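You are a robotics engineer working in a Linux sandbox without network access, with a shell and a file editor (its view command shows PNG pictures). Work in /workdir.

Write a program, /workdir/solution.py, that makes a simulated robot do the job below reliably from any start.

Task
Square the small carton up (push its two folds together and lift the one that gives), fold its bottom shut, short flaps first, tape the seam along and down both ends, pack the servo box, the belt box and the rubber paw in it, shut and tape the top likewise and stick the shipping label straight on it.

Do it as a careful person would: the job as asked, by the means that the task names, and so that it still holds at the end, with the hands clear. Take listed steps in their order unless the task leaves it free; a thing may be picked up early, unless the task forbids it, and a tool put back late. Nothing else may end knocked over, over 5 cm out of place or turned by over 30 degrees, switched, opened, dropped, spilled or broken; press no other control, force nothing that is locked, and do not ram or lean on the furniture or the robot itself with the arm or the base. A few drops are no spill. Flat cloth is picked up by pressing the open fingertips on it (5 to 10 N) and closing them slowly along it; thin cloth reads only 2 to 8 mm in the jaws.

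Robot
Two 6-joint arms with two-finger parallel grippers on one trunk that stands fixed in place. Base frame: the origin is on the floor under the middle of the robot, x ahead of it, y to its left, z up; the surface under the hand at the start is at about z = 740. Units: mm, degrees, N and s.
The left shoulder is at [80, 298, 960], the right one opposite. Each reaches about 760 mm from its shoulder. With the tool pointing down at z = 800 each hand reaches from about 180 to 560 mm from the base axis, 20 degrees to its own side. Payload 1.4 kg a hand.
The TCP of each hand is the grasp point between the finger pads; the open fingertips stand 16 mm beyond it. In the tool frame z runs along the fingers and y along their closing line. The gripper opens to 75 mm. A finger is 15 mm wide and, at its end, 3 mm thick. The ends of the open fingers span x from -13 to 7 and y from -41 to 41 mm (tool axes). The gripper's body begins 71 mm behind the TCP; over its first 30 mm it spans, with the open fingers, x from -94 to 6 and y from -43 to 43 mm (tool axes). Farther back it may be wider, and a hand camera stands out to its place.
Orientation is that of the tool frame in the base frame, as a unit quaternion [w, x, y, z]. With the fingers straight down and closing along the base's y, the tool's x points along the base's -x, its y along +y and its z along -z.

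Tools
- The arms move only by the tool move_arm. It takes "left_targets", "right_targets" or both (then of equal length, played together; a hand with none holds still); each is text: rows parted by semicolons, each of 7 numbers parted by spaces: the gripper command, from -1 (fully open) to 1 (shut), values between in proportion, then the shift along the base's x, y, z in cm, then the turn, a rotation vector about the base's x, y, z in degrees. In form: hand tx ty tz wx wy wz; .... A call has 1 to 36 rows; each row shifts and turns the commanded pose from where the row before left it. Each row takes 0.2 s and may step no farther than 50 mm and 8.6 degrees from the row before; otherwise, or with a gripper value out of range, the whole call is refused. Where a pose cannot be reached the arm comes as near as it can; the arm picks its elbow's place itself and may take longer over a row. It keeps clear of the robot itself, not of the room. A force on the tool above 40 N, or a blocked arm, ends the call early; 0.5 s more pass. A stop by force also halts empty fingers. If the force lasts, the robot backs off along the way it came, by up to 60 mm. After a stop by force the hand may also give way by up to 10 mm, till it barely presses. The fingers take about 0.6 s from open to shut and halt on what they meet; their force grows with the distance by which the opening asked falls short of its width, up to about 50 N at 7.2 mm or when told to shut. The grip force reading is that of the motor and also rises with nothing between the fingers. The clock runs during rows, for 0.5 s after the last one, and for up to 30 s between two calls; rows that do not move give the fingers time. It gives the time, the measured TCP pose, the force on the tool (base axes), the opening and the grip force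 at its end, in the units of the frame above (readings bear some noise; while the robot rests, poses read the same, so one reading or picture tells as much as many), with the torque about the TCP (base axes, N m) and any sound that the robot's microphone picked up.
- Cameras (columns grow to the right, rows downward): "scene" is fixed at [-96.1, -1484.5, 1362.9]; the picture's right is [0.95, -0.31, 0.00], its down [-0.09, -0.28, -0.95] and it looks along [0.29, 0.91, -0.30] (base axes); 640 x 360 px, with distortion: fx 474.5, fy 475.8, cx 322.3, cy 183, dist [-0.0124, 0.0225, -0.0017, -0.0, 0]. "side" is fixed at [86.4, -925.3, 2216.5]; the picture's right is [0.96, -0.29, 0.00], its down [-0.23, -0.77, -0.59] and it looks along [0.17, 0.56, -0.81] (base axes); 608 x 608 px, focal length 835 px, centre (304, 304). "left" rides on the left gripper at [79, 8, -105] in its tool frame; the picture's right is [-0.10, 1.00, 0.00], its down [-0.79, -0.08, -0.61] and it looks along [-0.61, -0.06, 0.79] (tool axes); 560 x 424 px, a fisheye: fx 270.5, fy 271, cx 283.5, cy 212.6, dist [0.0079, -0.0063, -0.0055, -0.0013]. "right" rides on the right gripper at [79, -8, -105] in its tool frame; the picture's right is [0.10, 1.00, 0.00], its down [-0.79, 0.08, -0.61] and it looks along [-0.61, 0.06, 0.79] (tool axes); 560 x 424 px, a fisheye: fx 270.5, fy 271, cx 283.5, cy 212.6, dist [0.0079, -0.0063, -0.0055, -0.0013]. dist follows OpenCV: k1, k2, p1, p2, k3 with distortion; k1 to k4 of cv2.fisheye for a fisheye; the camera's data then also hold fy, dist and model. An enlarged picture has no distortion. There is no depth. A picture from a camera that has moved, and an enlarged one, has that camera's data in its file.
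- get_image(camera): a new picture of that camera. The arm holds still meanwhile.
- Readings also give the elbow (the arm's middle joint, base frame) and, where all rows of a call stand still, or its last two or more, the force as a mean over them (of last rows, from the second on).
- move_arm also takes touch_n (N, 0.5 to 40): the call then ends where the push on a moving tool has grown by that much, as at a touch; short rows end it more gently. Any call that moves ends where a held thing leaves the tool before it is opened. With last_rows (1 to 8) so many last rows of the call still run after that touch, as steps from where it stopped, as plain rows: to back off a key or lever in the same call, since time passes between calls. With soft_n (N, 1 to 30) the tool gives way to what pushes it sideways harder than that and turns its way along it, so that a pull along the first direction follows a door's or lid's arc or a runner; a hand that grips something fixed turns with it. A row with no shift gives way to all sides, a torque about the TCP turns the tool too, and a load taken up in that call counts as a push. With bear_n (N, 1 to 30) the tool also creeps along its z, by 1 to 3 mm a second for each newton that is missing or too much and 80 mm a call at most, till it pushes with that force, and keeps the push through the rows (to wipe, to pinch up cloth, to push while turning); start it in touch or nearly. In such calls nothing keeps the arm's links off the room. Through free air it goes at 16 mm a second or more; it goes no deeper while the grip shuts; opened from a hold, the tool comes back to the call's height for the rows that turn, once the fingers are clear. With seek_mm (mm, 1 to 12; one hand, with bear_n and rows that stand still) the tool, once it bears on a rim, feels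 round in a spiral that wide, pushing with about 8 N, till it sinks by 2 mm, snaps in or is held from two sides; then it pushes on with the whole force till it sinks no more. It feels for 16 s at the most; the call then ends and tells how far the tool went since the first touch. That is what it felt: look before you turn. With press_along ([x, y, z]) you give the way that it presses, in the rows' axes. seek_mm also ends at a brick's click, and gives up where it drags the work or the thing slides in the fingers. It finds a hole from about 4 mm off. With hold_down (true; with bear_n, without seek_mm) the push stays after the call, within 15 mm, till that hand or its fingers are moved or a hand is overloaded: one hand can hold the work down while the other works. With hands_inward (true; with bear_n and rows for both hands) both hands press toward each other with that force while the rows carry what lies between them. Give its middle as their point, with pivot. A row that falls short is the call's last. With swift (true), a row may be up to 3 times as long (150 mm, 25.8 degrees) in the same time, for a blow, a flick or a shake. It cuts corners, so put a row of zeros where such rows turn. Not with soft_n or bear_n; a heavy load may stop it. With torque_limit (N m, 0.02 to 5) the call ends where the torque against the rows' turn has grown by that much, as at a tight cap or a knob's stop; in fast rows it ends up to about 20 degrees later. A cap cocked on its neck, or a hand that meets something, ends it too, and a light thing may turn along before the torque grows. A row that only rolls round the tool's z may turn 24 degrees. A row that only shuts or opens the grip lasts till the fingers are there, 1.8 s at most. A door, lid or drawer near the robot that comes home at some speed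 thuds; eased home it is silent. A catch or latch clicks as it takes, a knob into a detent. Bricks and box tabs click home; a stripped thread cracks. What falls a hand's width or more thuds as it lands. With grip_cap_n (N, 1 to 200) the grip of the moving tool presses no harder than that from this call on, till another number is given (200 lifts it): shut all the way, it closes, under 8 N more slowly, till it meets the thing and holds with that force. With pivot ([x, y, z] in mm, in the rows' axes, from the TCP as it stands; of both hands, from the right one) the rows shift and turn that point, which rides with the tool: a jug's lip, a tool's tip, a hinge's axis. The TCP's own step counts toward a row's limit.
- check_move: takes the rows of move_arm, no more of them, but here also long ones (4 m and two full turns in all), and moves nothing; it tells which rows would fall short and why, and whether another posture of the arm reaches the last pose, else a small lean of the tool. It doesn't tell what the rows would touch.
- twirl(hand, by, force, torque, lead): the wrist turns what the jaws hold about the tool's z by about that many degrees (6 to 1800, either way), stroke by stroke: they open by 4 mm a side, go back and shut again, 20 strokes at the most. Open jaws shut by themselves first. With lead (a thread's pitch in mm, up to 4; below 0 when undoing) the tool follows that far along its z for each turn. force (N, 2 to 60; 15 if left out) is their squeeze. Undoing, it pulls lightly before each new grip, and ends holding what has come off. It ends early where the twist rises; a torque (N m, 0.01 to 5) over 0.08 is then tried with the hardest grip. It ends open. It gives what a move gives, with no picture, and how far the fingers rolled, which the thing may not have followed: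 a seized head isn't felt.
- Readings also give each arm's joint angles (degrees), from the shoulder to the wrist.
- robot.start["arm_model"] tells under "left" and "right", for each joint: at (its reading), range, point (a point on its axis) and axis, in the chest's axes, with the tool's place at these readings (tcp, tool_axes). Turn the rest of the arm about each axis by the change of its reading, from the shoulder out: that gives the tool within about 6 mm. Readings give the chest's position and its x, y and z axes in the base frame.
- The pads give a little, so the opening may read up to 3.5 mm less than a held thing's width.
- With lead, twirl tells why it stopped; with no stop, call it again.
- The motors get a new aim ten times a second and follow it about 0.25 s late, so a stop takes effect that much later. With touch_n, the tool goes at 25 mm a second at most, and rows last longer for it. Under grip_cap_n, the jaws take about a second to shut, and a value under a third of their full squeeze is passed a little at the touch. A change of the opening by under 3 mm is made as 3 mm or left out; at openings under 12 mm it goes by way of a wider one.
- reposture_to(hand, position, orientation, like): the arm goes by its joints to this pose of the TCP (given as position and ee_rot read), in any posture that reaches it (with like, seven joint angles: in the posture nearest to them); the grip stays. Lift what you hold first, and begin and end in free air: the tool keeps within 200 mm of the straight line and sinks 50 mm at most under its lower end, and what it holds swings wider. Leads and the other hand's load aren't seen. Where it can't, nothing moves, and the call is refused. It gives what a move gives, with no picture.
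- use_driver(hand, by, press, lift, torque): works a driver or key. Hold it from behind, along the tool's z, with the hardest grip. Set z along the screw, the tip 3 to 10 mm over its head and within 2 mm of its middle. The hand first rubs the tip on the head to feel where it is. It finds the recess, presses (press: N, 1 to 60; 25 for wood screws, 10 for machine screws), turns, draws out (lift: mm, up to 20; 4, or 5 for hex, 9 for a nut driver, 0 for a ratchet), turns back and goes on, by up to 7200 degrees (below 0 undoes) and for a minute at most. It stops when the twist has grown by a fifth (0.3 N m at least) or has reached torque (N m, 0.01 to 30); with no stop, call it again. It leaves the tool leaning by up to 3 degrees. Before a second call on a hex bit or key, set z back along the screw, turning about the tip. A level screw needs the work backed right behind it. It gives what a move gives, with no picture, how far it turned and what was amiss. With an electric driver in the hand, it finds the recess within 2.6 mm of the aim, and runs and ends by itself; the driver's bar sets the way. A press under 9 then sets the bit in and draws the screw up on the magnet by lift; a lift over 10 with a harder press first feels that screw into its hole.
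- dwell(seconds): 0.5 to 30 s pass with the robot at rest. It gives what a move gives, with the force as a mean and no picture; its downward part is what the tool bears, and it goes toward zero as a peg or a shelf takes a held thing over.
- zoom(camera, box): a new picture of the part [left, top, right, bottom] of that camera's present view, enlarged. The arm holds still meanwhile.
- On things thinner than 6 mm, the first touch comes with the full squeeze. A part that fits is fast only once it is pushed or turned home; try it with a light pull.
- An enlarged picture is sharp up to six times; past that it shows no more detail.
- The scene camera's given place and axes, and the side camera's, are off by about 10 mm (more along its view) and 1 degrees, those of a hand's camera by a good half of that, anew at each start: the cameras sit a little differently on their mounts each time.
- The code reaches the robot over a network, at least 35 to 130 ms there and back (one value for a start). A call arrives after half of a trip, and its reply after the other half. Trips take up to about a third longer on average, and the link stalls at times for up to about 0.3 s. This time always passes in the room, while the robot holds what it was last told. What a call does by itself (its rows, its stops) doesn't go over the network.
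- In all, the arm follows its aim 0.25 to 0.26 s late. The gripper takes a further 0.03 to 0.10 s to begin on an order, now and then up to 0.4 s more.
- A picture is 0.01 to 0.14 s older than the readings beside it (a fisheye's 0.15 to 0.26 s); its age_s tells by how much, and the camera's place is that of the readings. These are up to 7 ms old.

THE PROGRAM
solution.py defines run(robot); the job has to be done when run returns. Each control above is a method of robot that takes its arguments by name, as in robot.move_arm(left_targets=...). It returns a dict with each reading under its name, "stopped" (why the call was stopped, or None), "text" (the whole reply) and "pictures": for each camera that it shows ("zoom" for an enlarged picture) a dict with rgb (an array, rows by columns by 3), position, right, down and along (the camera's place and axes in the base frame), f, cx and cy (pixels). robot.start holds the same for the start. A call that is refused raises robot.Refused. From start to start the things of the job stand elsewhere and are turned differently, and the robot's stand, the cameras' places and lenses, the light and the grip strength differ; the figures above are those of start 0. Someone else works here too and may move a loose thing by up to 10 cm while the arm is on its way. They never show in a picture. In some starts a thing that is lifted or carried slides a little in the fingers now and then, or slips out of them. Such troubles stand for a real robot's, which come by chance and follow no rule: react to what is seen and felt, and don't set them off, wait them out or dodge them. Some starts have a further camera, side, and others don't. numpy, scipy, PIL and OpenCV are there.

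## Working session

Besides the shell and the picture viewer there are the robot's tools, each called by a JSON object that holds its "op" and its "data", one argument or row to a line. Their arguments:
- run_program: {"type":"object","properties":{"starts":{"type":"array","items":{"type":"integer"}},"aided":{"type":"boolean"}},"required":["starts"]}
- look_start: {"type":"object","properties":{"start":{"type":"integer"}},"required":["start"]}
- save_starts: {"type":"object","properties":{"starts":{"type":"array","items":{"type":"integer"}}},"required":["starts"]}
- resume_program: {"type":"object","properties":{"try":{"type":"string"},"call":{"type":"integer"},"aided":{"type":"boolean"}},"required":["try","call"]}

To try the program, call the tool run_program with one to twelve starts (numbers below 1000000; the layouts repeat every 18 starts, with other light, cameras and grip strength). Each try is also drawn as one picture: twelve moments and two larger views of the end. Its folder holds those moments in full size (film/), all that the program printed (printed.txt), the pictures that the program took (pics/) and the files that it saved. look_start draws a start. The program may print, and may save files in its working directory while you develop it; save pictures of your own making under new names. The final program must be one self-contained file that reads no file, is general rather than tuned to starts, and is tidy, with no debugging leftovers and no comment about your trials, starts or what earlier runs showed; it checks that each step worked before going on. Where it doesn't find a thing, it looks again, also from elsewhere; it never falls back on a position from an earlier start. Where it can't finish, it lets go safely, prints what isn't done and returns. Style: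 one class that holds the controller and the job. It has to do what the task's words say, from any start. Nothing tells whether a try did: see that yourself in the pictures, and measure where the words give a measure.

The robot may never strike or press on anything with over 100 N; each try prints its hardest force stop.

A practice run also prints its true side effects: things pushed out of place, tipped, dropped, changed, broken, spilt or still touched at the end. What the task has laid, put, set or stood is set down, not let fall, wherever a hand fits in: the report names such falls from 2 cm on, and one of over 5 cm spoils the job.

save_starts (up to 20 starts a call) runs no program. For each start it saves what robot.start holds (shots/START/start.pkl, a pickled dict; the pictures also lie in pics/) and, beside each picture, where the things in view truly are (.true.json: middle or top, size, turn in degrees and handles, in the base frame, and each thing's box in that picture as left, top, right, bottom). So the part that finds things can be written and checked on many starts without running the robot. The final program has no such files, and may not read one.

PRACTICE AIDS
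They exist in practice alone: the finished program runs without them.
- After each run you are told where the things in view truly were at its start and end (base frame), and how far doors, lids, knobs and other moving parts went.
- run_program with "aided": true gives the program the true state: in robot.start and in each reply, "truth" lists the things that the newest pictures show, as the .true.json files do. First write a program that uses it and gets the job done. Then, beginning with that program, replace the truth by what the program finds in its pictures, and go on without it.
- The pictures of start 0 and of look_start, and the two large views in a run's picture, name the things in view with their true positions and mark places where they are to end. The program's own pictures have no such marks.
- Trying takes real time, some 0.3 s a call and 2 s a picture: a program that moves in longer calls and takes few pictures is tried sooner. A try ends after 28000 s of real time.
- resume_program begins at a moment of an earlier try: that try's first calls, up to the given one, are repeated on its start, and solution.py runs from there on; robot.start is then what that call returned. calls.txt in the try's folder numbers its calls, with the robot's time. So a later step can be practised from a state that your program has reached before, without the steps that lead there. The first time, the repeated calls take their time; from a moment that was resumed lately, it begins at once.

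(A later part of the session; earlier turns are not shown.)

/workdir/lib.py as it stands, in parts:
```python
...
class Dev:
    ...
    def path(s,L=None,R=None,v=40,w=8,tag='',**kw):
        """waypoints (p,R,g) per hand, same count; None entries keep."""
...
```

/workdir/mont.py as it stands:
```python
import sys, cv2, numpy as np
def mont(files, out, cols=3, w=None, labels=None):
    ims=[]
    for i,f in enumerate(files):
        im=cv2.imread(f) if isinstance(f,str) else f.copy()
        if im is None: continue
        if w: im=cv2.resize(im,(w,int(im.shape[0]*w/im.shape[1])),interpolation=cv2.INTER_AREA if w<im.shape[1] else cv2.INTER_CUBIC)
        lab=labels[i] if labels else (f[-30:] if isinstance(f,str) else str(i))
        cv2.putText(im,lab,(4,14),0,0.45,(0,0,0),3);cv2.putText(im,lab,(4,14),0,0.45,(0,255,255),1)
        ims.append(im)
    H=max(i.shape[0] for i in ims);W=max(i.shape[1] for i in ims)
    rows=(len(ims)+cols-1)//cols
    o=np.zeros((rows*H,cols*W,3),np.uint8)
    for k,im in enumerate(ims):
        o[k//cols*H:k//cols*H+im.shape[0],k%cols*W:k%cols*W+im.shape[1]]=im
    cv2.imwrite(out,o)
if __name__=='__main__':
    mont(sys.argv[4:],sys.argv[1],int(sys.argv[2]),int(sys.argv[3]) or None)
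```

View /workdir/runs/099_start144/film.png

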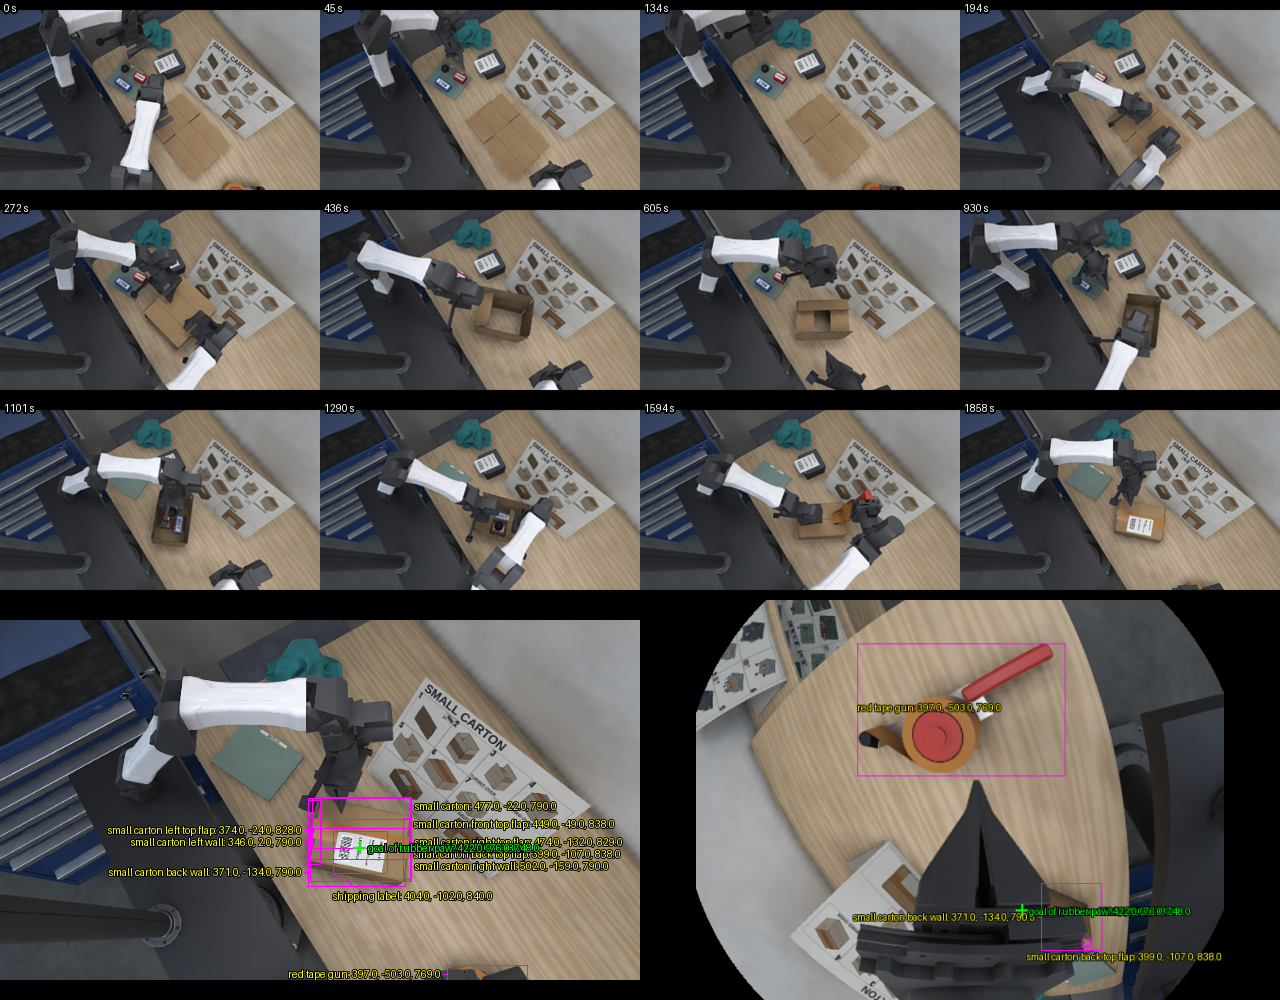

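```bash
cd /workdir && for r in runs/099_start1{44,45,46,47,48,49,50,51,52,53}; do echo $r $(ls $r/pics/*.png | wc -l); cat $r/printed.txt | head -8; done; ls runs/099_start145/pics/*.png | xargs -n1 basename | tr '\n' ' '; grep -n "def tape_shown" -A45 solution.py
```

```text
runs/099_start144 124
Trouble: a move ended early: the right hand has lost what it held.
The carton is packed, taped and labelled.
runs/099_start145 121
The carton is packed, taped and labelled.
runs/099_start146 142
Trouble: 3 tries did not do it.
Trouble: the rubber paw is not in the jaws.
The carton is packed, taped and labelled.
runs/099_start147 115
The carton is packed, taped and labelled.
runs/099_start148 125
The carton is packed, taped and labelled.
runs/099_start149 115
The carton is packed, taped and labelled.
runs/099_start150 115
The carton is packed, taped and labelled.
runs/099_start151 115
The carton is packed, taped and labelled.
runs/099_start152 117
The carton is packed, taped and labelled.
runs/099_start153 116
The carton is packed, taped and labelled.
000_left.png 000_right.png 000_scene.png 000_side.png 006_left.png 008_left.png 011_left.png 013_left.png 016_left.png 019_left.png 021_left.png 024_left.png 026_left.png 031_right.png 033_right.png 036_right.png 038_right.png 041_right.png 044_right.png 046_right.png 049_right.png 051_right.png 056_right.png 060_left.png 061_right.png 064_right.png 080_right.png 097_left.png 098_right.png 112_left.png 113_right.png 131_left.png 141_left.png 142_right.png 168_left.png 169_right.png 187_left.png 188_right.png 202_left.png 203_right.png 218_left.png 219_right.png 250_left.png 251_right.png 275_left.png 277_right.png 301_left.png 302_right.png 318_left.png 319_right.png 338_left.png 339_right.png 358_left.png 359_right.png 371_right.png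 373_right.png 375_right.png 387_right.png 440_right.png 443_left.png 444_right.png 446_left.png 449_right.png 467_left.png 468_right.png 490_left.png 491_right.png 505_left.png 506_right.png 518_left.png 519_right.png 521_left.png 524_left.png 527_left.png 529_left.png 533_left.png 551_left.png 554_left.png 555_right.png 558_left.png 563_left.png 580_left.png 583_left.png 584_right.png 587_left.png 593_left.png 610_left.png 613_left.png 614_right.png 627_left.png 628_right.png 657_left.png 658_right.png 677_left.png 678_right.png 702_left.png 703_right.png 718_left.png 719_right.png 737_left.png 738_right.png 757_left.png 758_right.png 768_right.png 770_right.png 772_right.png 784_right.png 834_right.png 837_left.png 838_right.png 840_left.png 842_right.png 844_left.png 861_left.png 862_right.png 867_left.png 904_left.png 905_right.png 907_left.png 909_right.png 921_right.png 649:def tape_shown(view, carton, runs):
650-    """At which places along the seam, and on down the end walls, a view shows tape."""
651-    frame, end, run = square_frame(carton), LENGTH / 2 + CARD, runs[:, None]
652-    points = at(frame, np.clip(run, -end, end), vec(-42, -8, 8, 42), top_of(carton) - np.maximum(np.abs(run) - end, 0))
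653-    normals = np.where(np.abs(run) > end, np.sign(run) * frame.R[:, 0], Z)
654-    uv = project(view, points)
655-    warm = np.ma.array(warmth(sample(view.tint, uv)), mask=sample(view.clear, uv) < 255)
656-    stands_out = (warm[:, 1:3].mean(-1) - warm[:, ::3].mean(-1)).filled(0) > 0.12
657-    return stands_out & (dot(unit(view.p - points[:, 1]), normals) > 0.2)
658-
659-
660-def seam_is_taped(views, carton):
661-    return np.max([tape_shown(view, carton, np.linspace(-100, 100, 9)) for view in views], 0).sum() >= 7
662-
663-
664-def block_corners(length, width, height):
665-    return grid((-length / 2, length / 2), (-width / 2, width / 2), (0, height))
666-
667-
668-DOME = np.vstack([radius * heading(np.arange(0, 360, 20)) + z * Z for radius, z in ((21, 2), (22, 11), (17, 24), (8, 31))])
669-SERVO = Thing('servo box', rosiness, np.geomspace(0.08, 0.9, 12), (62, 44, 32), block_corners)
670-BELT = Thing('belt box', blueness, np.arange(0.1, 0.9, 0.08), (90, 40, 26), block_corners)
671-PAW = Thing('rubber paw', blackness, np.arange(-5, -2.6, 0.12), (44, 44, 33), lambda *size: DOME)
672-LABEL = Thing('label', whiteness, np.arange(4.2, 5.6, 0.08), (114, 76, 0), block_corners)
673-LABEL_SHEET = blocks((ZERO, (*LABEL.size[:2], 0.3), False))
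674-# The short flaps sweep the carton's ends as they are folded, so all goes in its middle, with the paw on the servo box.
675-BERTHS = {'servo box': Berth(vec(0, -22, 5), 0, -4, -4), 'belt box': Berth(vec(2, 33, 8), 18, -10, 16),
676-          'rubber paw': Berth(vec(0, -22, 36), 0, -4, -7)}
677-COMPASS = heading(np.arange(0, 360, 15))
678-
679-
680-def fit_outline(view, rim, corners):
681-    """Lay the shadow that corners cast from the eye over a blob's rim, both in one level plane.
682-
683-    The corners are given relative to that plane. Returns the x, y and yaw that fit best, and the mean miss.
684-    """
685-    yaws = np.arange(-90, 90, 0.5 if np.ptp(corners[:, 2]) == 0 else 3)
686-    turned_corners, places = corners @ spin(Z, -yaws), np.tile((rim.min(0) + rim.max(0)) / 2, (len(yaws), 1))
687-    reach, weight = (rim @ COMPASS.T).max(0), 1
688-    for _ in range(4):
689-        rays = places[:, None] + turned_corners - view.p
690-        miss = reach - ((view.p + rays * (rim[0, 2] - view.p[2]) / rays[..., 2:]) @ COMPASS.T).max(1)
691-        places += 2 * (weight * miss) @ COMPASS / np.sum(weight + 0 * miss, -1, keepdims=True)
692-        weight = 1 / (1 + (miss / 4) ** 2)
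693-    misses = np.minimum(np.abs(miss), 6).mean(-1)
694-    return (*places[misses.argmin(), :2], yaws[misses.argmin()], misses.min())
```

```bash
cd /workdir && cat > m99.py <<'E'
import glob,sys,os
from mont import mont
F=[];L=[]
for s in range(144,154):
    d=f'runs/099_start{s}'
    ps=sorted(glob.glob(d+'/pics/*.png'),key=lambda p:(int(os.path.basename(p).split('_')[0]),p))
    last=ps[-10:]
    print(s,[os.path.basename(p) for p in ps[-14:]])
E
python3 m99.py; python3 mont.py v/a.png 4 400 runs/099_start145/pics/{440_right,443_left,444_right,446_left,834_right,837_left,838_right,840_left,904_left,905_right,907_left,921_right}.png
```

```text
144 ['835_right.png', '839_left.png', '840_right.png', '842_left.png', '844_right.png', '846_left.png', '862_left.png', '863_right.png', '868_left.png', '904_left.png', '905_right.png', '907_left.png', '909_right.png', '923_right.png']
145 ['834_right.png', '837_left.png', '838_right.png', '840_left.png', '842_right.png', '844_left.png', '861_left.png', '862_right.png', '867_left.png', '904_left.png', '905_right.png', '907_left.png', '909_right.png', '921_right.png']
146 ['987_right.png', '991_left.png', '992_right.png', '994_left.png', '996_right.png', '998_left.png', '1014_left.png', '1015_right.png', '1020_left.png', '1056_left.png', '1057_right.png', '1059_left.png', '1061_right.png', '1075_right.png']
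147 ['792_right.png', '795_left.png', '796_right.png', '798_left.png', '800_right.png', '802_left.png', '819_left.png', '820_right.png', '825_left.png', '861_left.png', '862_right.png', '864_left.png', '866_right.png', '880_right.png']
148 ['851_right.png', '854_left.png', '855_right.png', '857_left.png', '859_right.png', '861_left.png', '877_left.png', '878_right.png', '884_left.png', '921_left.png', '922_right.png', '924_left.png', '927_right.png', '940_right.png']
149 ['773_right.png', '776_left.png', '777_right.png', '779_left.png', '781_right.png', '783_left.png', '799_left.png', '800_right.png', '805_left.png', '838_left.png', '839_right.png', '842_left.png', '844_right.png', '856_right.png']
150 ['783_right.png', '786_left.png', '787_right.png', '789_left.png', '791_right.png', '793_left.png', '810_left.png', '811_right.png', '817_left.png', '851_left.png', '852_right.png', '855_left.png', '857_right.png', '870_right.png']
151 ['781_right.png', '784_left.png', '785_right.png', '787_left.png', '789_right.png', '791_left.png', '808_left.png', '809_right.png', '814_left.png', '848_left.png', '849_right.png', '851_left.png', '853_right.png', '866_right.png']
152 ['781_right.png', '784_left.png', '785_right.png', '787_left.png', '789_right.png', '791_left.png', '809_left.png', '810_right.png', '815_left.png', '849_left.png', '850_right.png', '852_left.png', '854_right.png', '866_right.png']
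153 ['785_right.png', '788_left.png', '789_right.png', '791_left.png', '793_right.png', '795_left.png', '812_left.png', '813_right.png', '818_left.png', '852_left.png', '853_right.png', '855_left.png', '857_right.png', '872_right.png']
```

View /workdir/v/a.png

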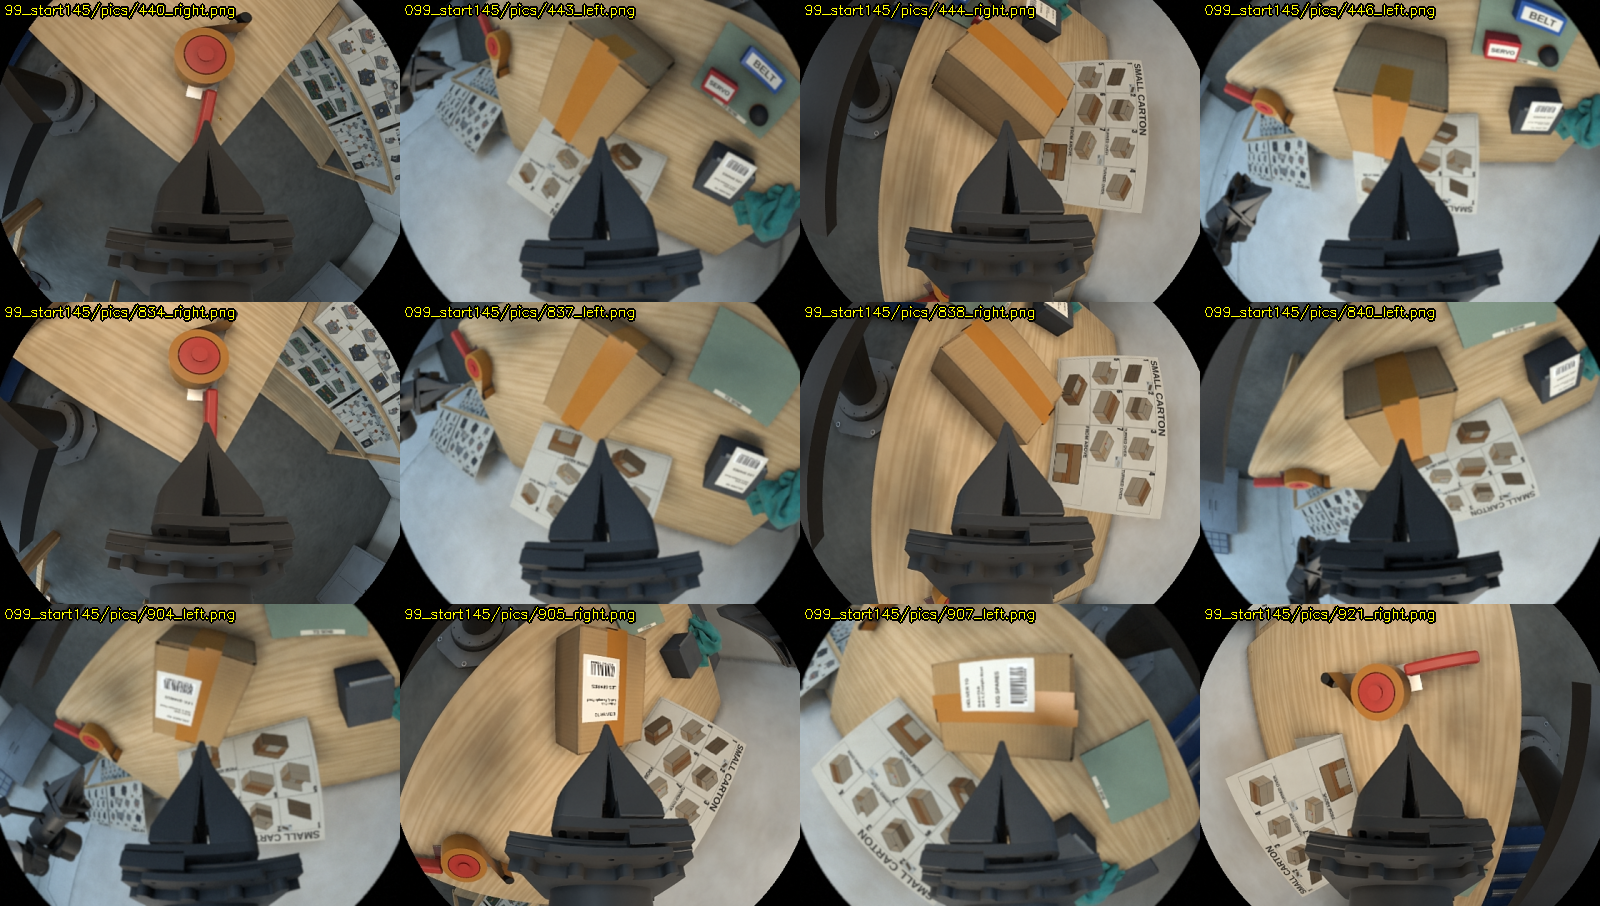

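```bash
cd /workdir && cat > m99.py <<'E'
import glob,sys,os,cv2
from mont import mont
def pics(s):
    d=f'runs/099_start{s}'
    return sorted(glob.glob(d+'/pics/*.png'),key=lambda p:(int(os.path.basename(p).split('_')[0]),p))
for name,rng in (('a',range(144,149)),('b',range(149,154))):
    F=[];L=[]
    for s in rng:
        ps=pics(s)
        for k in (-11,-10,-5,-4,-3):
            im=cv2.imread(ps[k])[0:260,130:430]
            F.append(im);L.append(f'{s} '+os.path.basename(ps[k]))
    mont(F,f'v/{name}.png',5,340,L)
E
python3 m99.py
```

```text
(no output)
```

View /workdir/v/a.png

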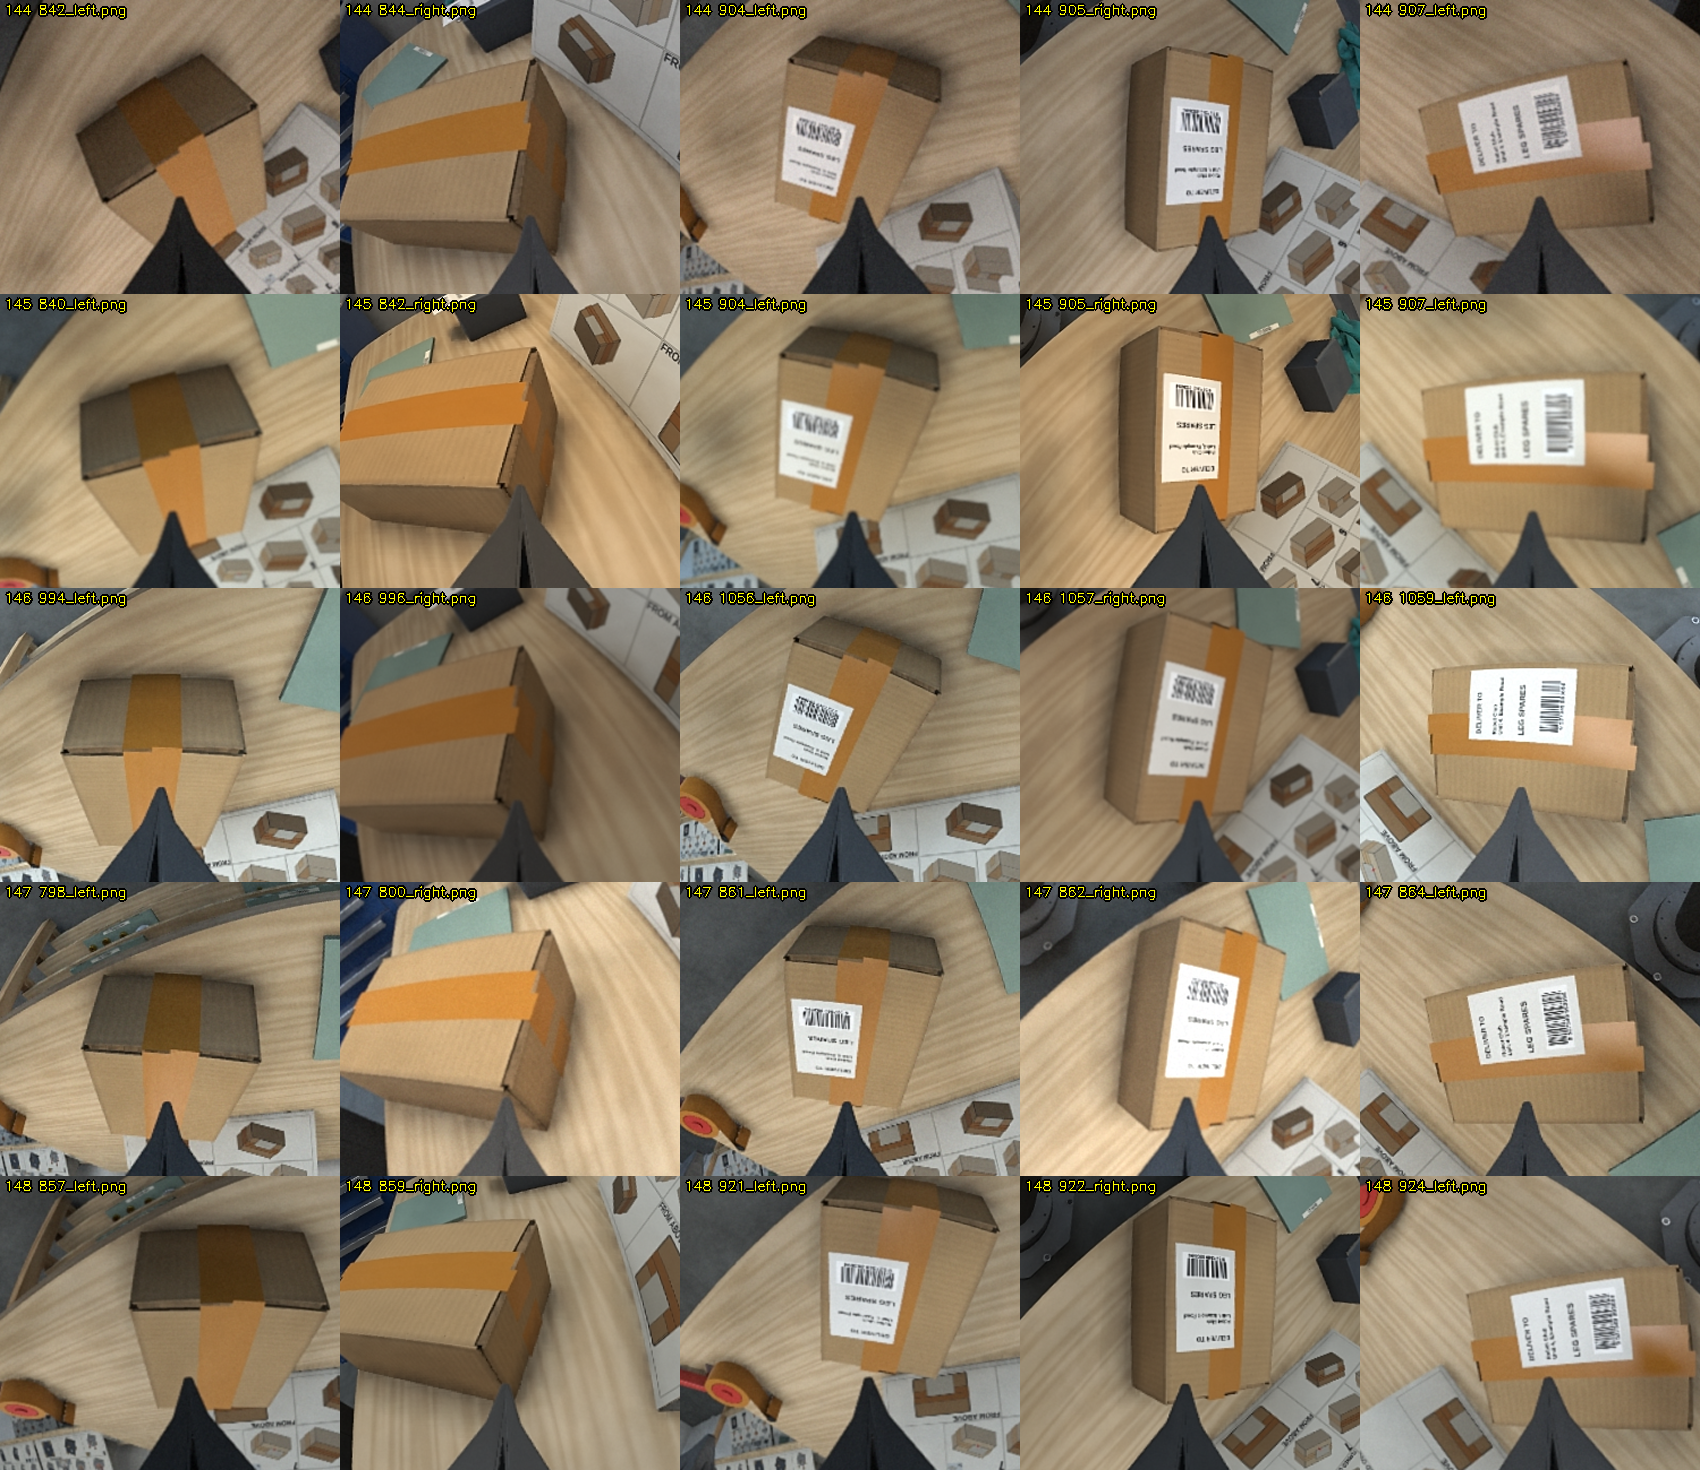

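View /workdir/v/b.png

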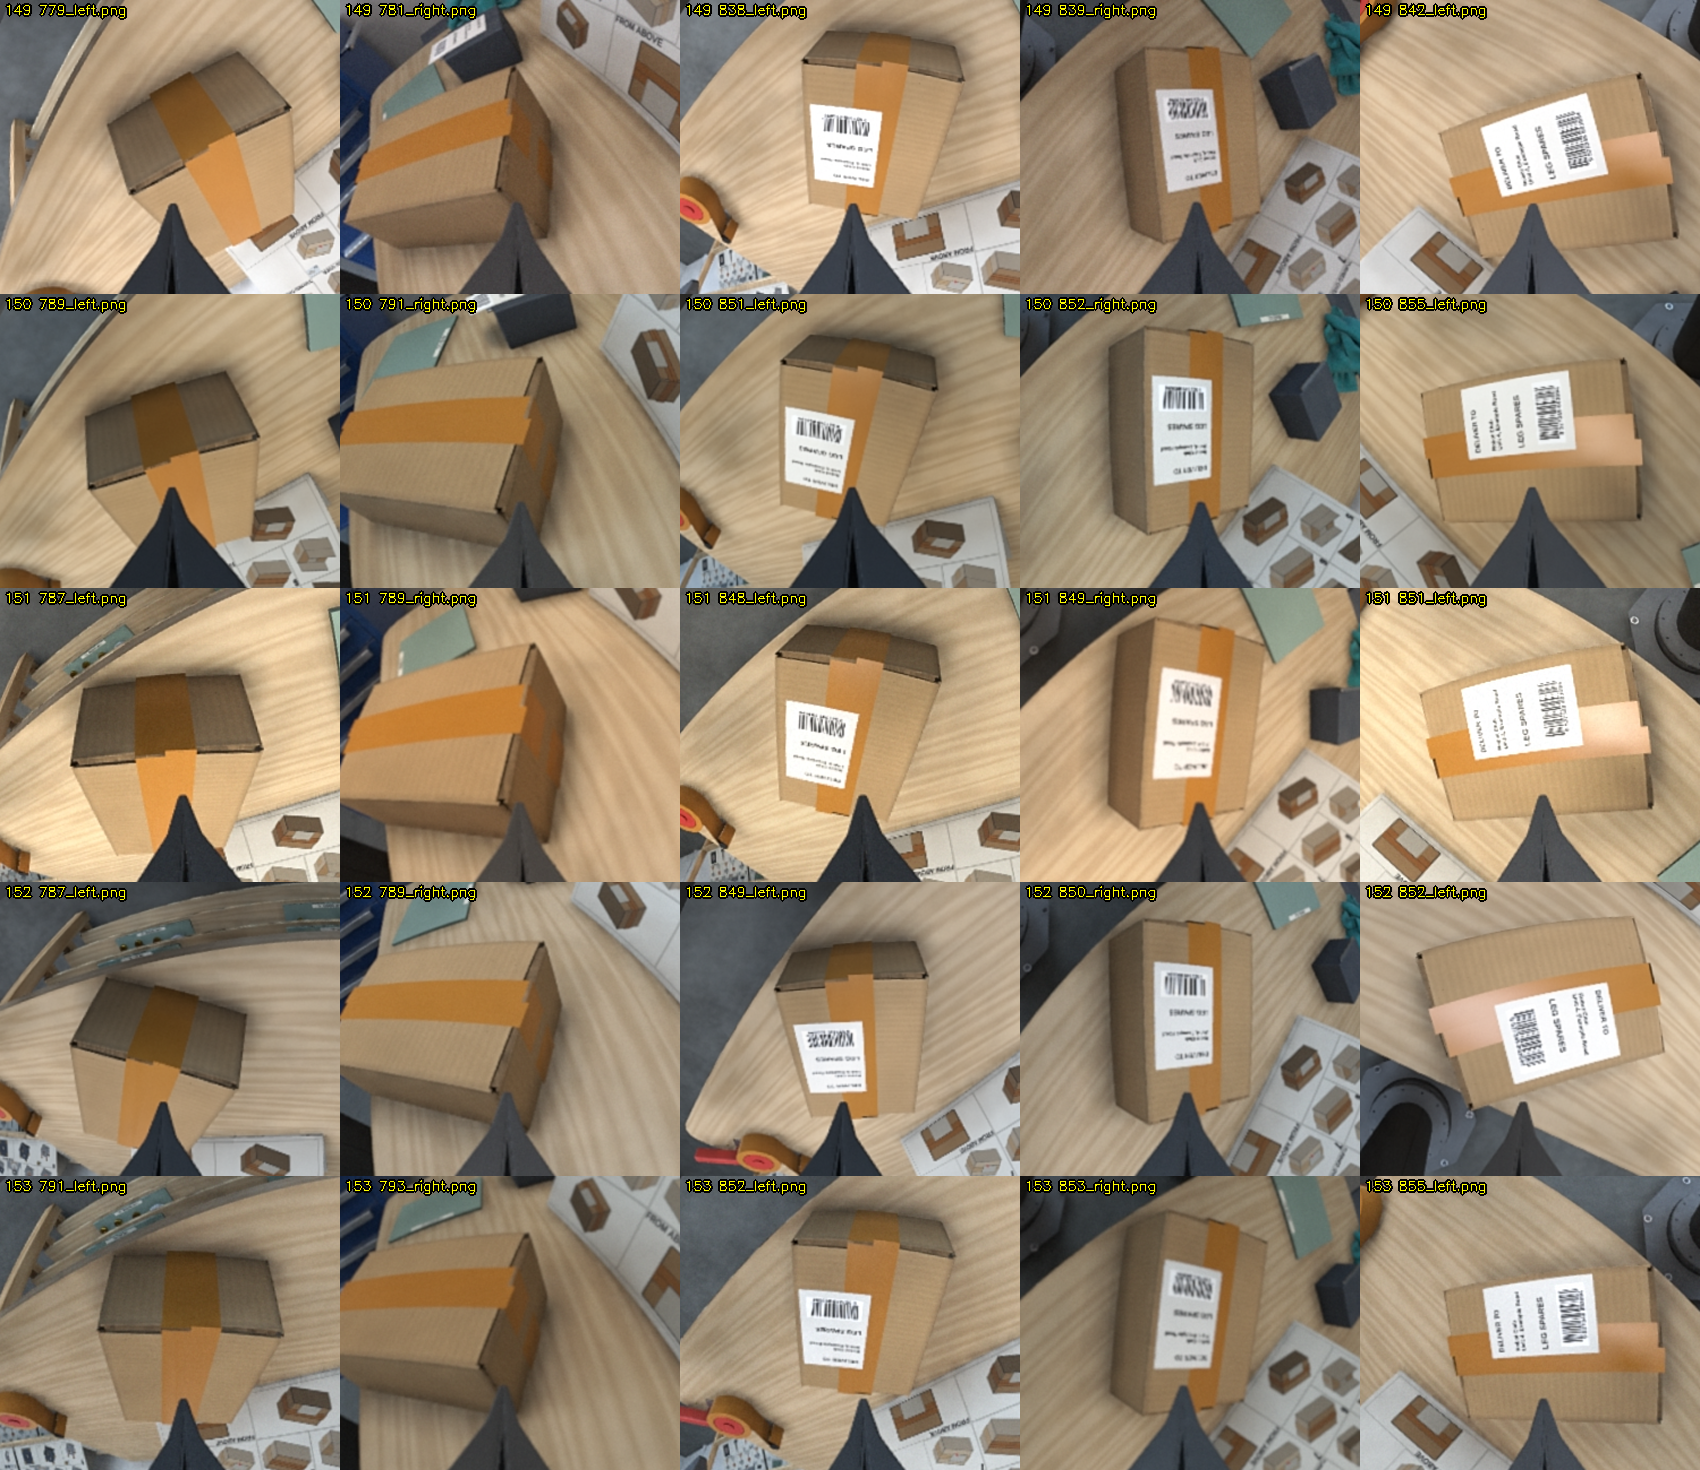

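```bash
cd /workdir; grep -n -i "label" solution.py
```

```text
1:"""Make up, pack, tape and label a small carton with a two-armed robot.
58:# The things to pack lie on a board about as thick as the carton's floor, and the label on a feeder
60:LABEL_Y = -28.0    # where the label goes, from the seam
672:LABEL = Thing('label', whiteness, np.arange(4.2, 5.6, 0.08), (114, 76, 0), block_corners)
673:LABEL_SHEET = blocks((ZERO, (*LABEL.size[:2], 0.3), False))
747:        self.slant = 0    # how far the fingers that hold the label point aside of its length
1243:    def see_label(self):
1244:        self.see_thing(LABEL, FEEDER, [(560, 240), (600, 320), (540, 160)])
1246:    def label_on_feeder(self, near):
1247:        """The label's frame as the left camera sees it from close by, or None if it does not lie there."""
1249:        (x, y, _, height), score = self.fine_fit([view], standing(LABEL_SHEET),
1962:        sight, berth, label = self.sights[thing.name], BERTHS[thing.name], self.sights[LABEL.name]
1963:        boxes = Box(at(label, 13, 0, -38), label.R, vec(73, 60, 38)), carton_box(self.carton)
2026:        self.see_label()
2032:    # --------------------------------------------------------------------------------------------------- the label
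2034:    def label_aim(self, frame, x, z, pitch=30):
2037:    def label_place(self):
2039:        return Pose(at(frame, 0, LABEL_Y, top_of(self.carton)), frame.R)
2042:        """Choose how slantwise to take the label, so that the arm keeps off its limits and off the carton."""
2045:            aims = [self.label_aim(frame, x, z) for x, z in ((-133, 95), (-75, 0), (-43, 0))]
2051:    def take_label(self):
2052:        """Pinch the end of the label that stands out over the feeder, and peel the label off."""
2053:        frame = self.sights[LABEL.name]
2056:        self.travel(left=self.label_aim(frame, -110, 85, 35))
2057:        self.settle(3, turn_gain=0.7, left=self.label_aim(frame, -95, 25))
2058:        frame = self.label_on_feeder(frame)
2060:            raise RuntimeError('the label is no longer where it was')
2061:        self.settle(1.5, turn_gain=0.7, left=self.label_aim(frame, -75, 0))
2062:        self.settle(1.5, 8, 0.7, left=self.label_aim(frame, -43, 0))
2064:        self.drive(6, gain=0, left=[self.label_aim(frame, x, z) for x, z in ((-47, 14), (-93, 45), (-133, 95))])
2066:        self.carries('left', np.c_[local(self.label_aim(frame, 0, 0), hanging) + TIP, np.full(4, 26)], self.lay_label)
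2068:    def lay_label(self):
2069:        """Lay the label down from its hanging end on, press it on with the right hand, and rub it down."""
2070:        place = self.label_place()
2076:        self.travel(left=self.label_aim(place, -17, 105), right=finger(100, -20, 75))
2077:        self.settle(1.5, turn_gain=0.8, left=self.label_aim(place, -17, 85))
2078:        self.drive(8, turn_gain=0.5, left=self.label_aim(place, -17, 70))
2081:            self.drive(6, gain=0.4, left=self.label_aim(place, 57 - 99.5 * cosd(angle), 99.5 * sind(angle), pitch))
2085:        self.sights[LABEL.name] = Sight(*place, LABEL.size)
2087:        self.drive(6, gain=0, left=[self.label_aim(place, x, z, 22) for x, z in ((-62, 12), (-92, 37), (-110, 90))])
2096:    def stick_label(self):
2098:            return norm(self.sights[LABEL.name].p - self.label_place().p) < 45
2102:            self.take_label()
2103:            self.lay_label()
2107:            place = self.label_place().p
2108:            if not (is_on() and any(self.spot(self.look('left', place, bearing, 75, 300), LABEL, place, 80)
2110:                self.see_label()
2111:        self.see_label()
2113:        skew = wrap(yaw_of(self.sights[LABEL.name]) - yaw_of(self.label_place()), 180)
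2131:                ('stick the label on', self.stick_label), ('put the tape gun back', self.return_gun)]
2145:        print('The carton is packed, taped and labelled.')
```

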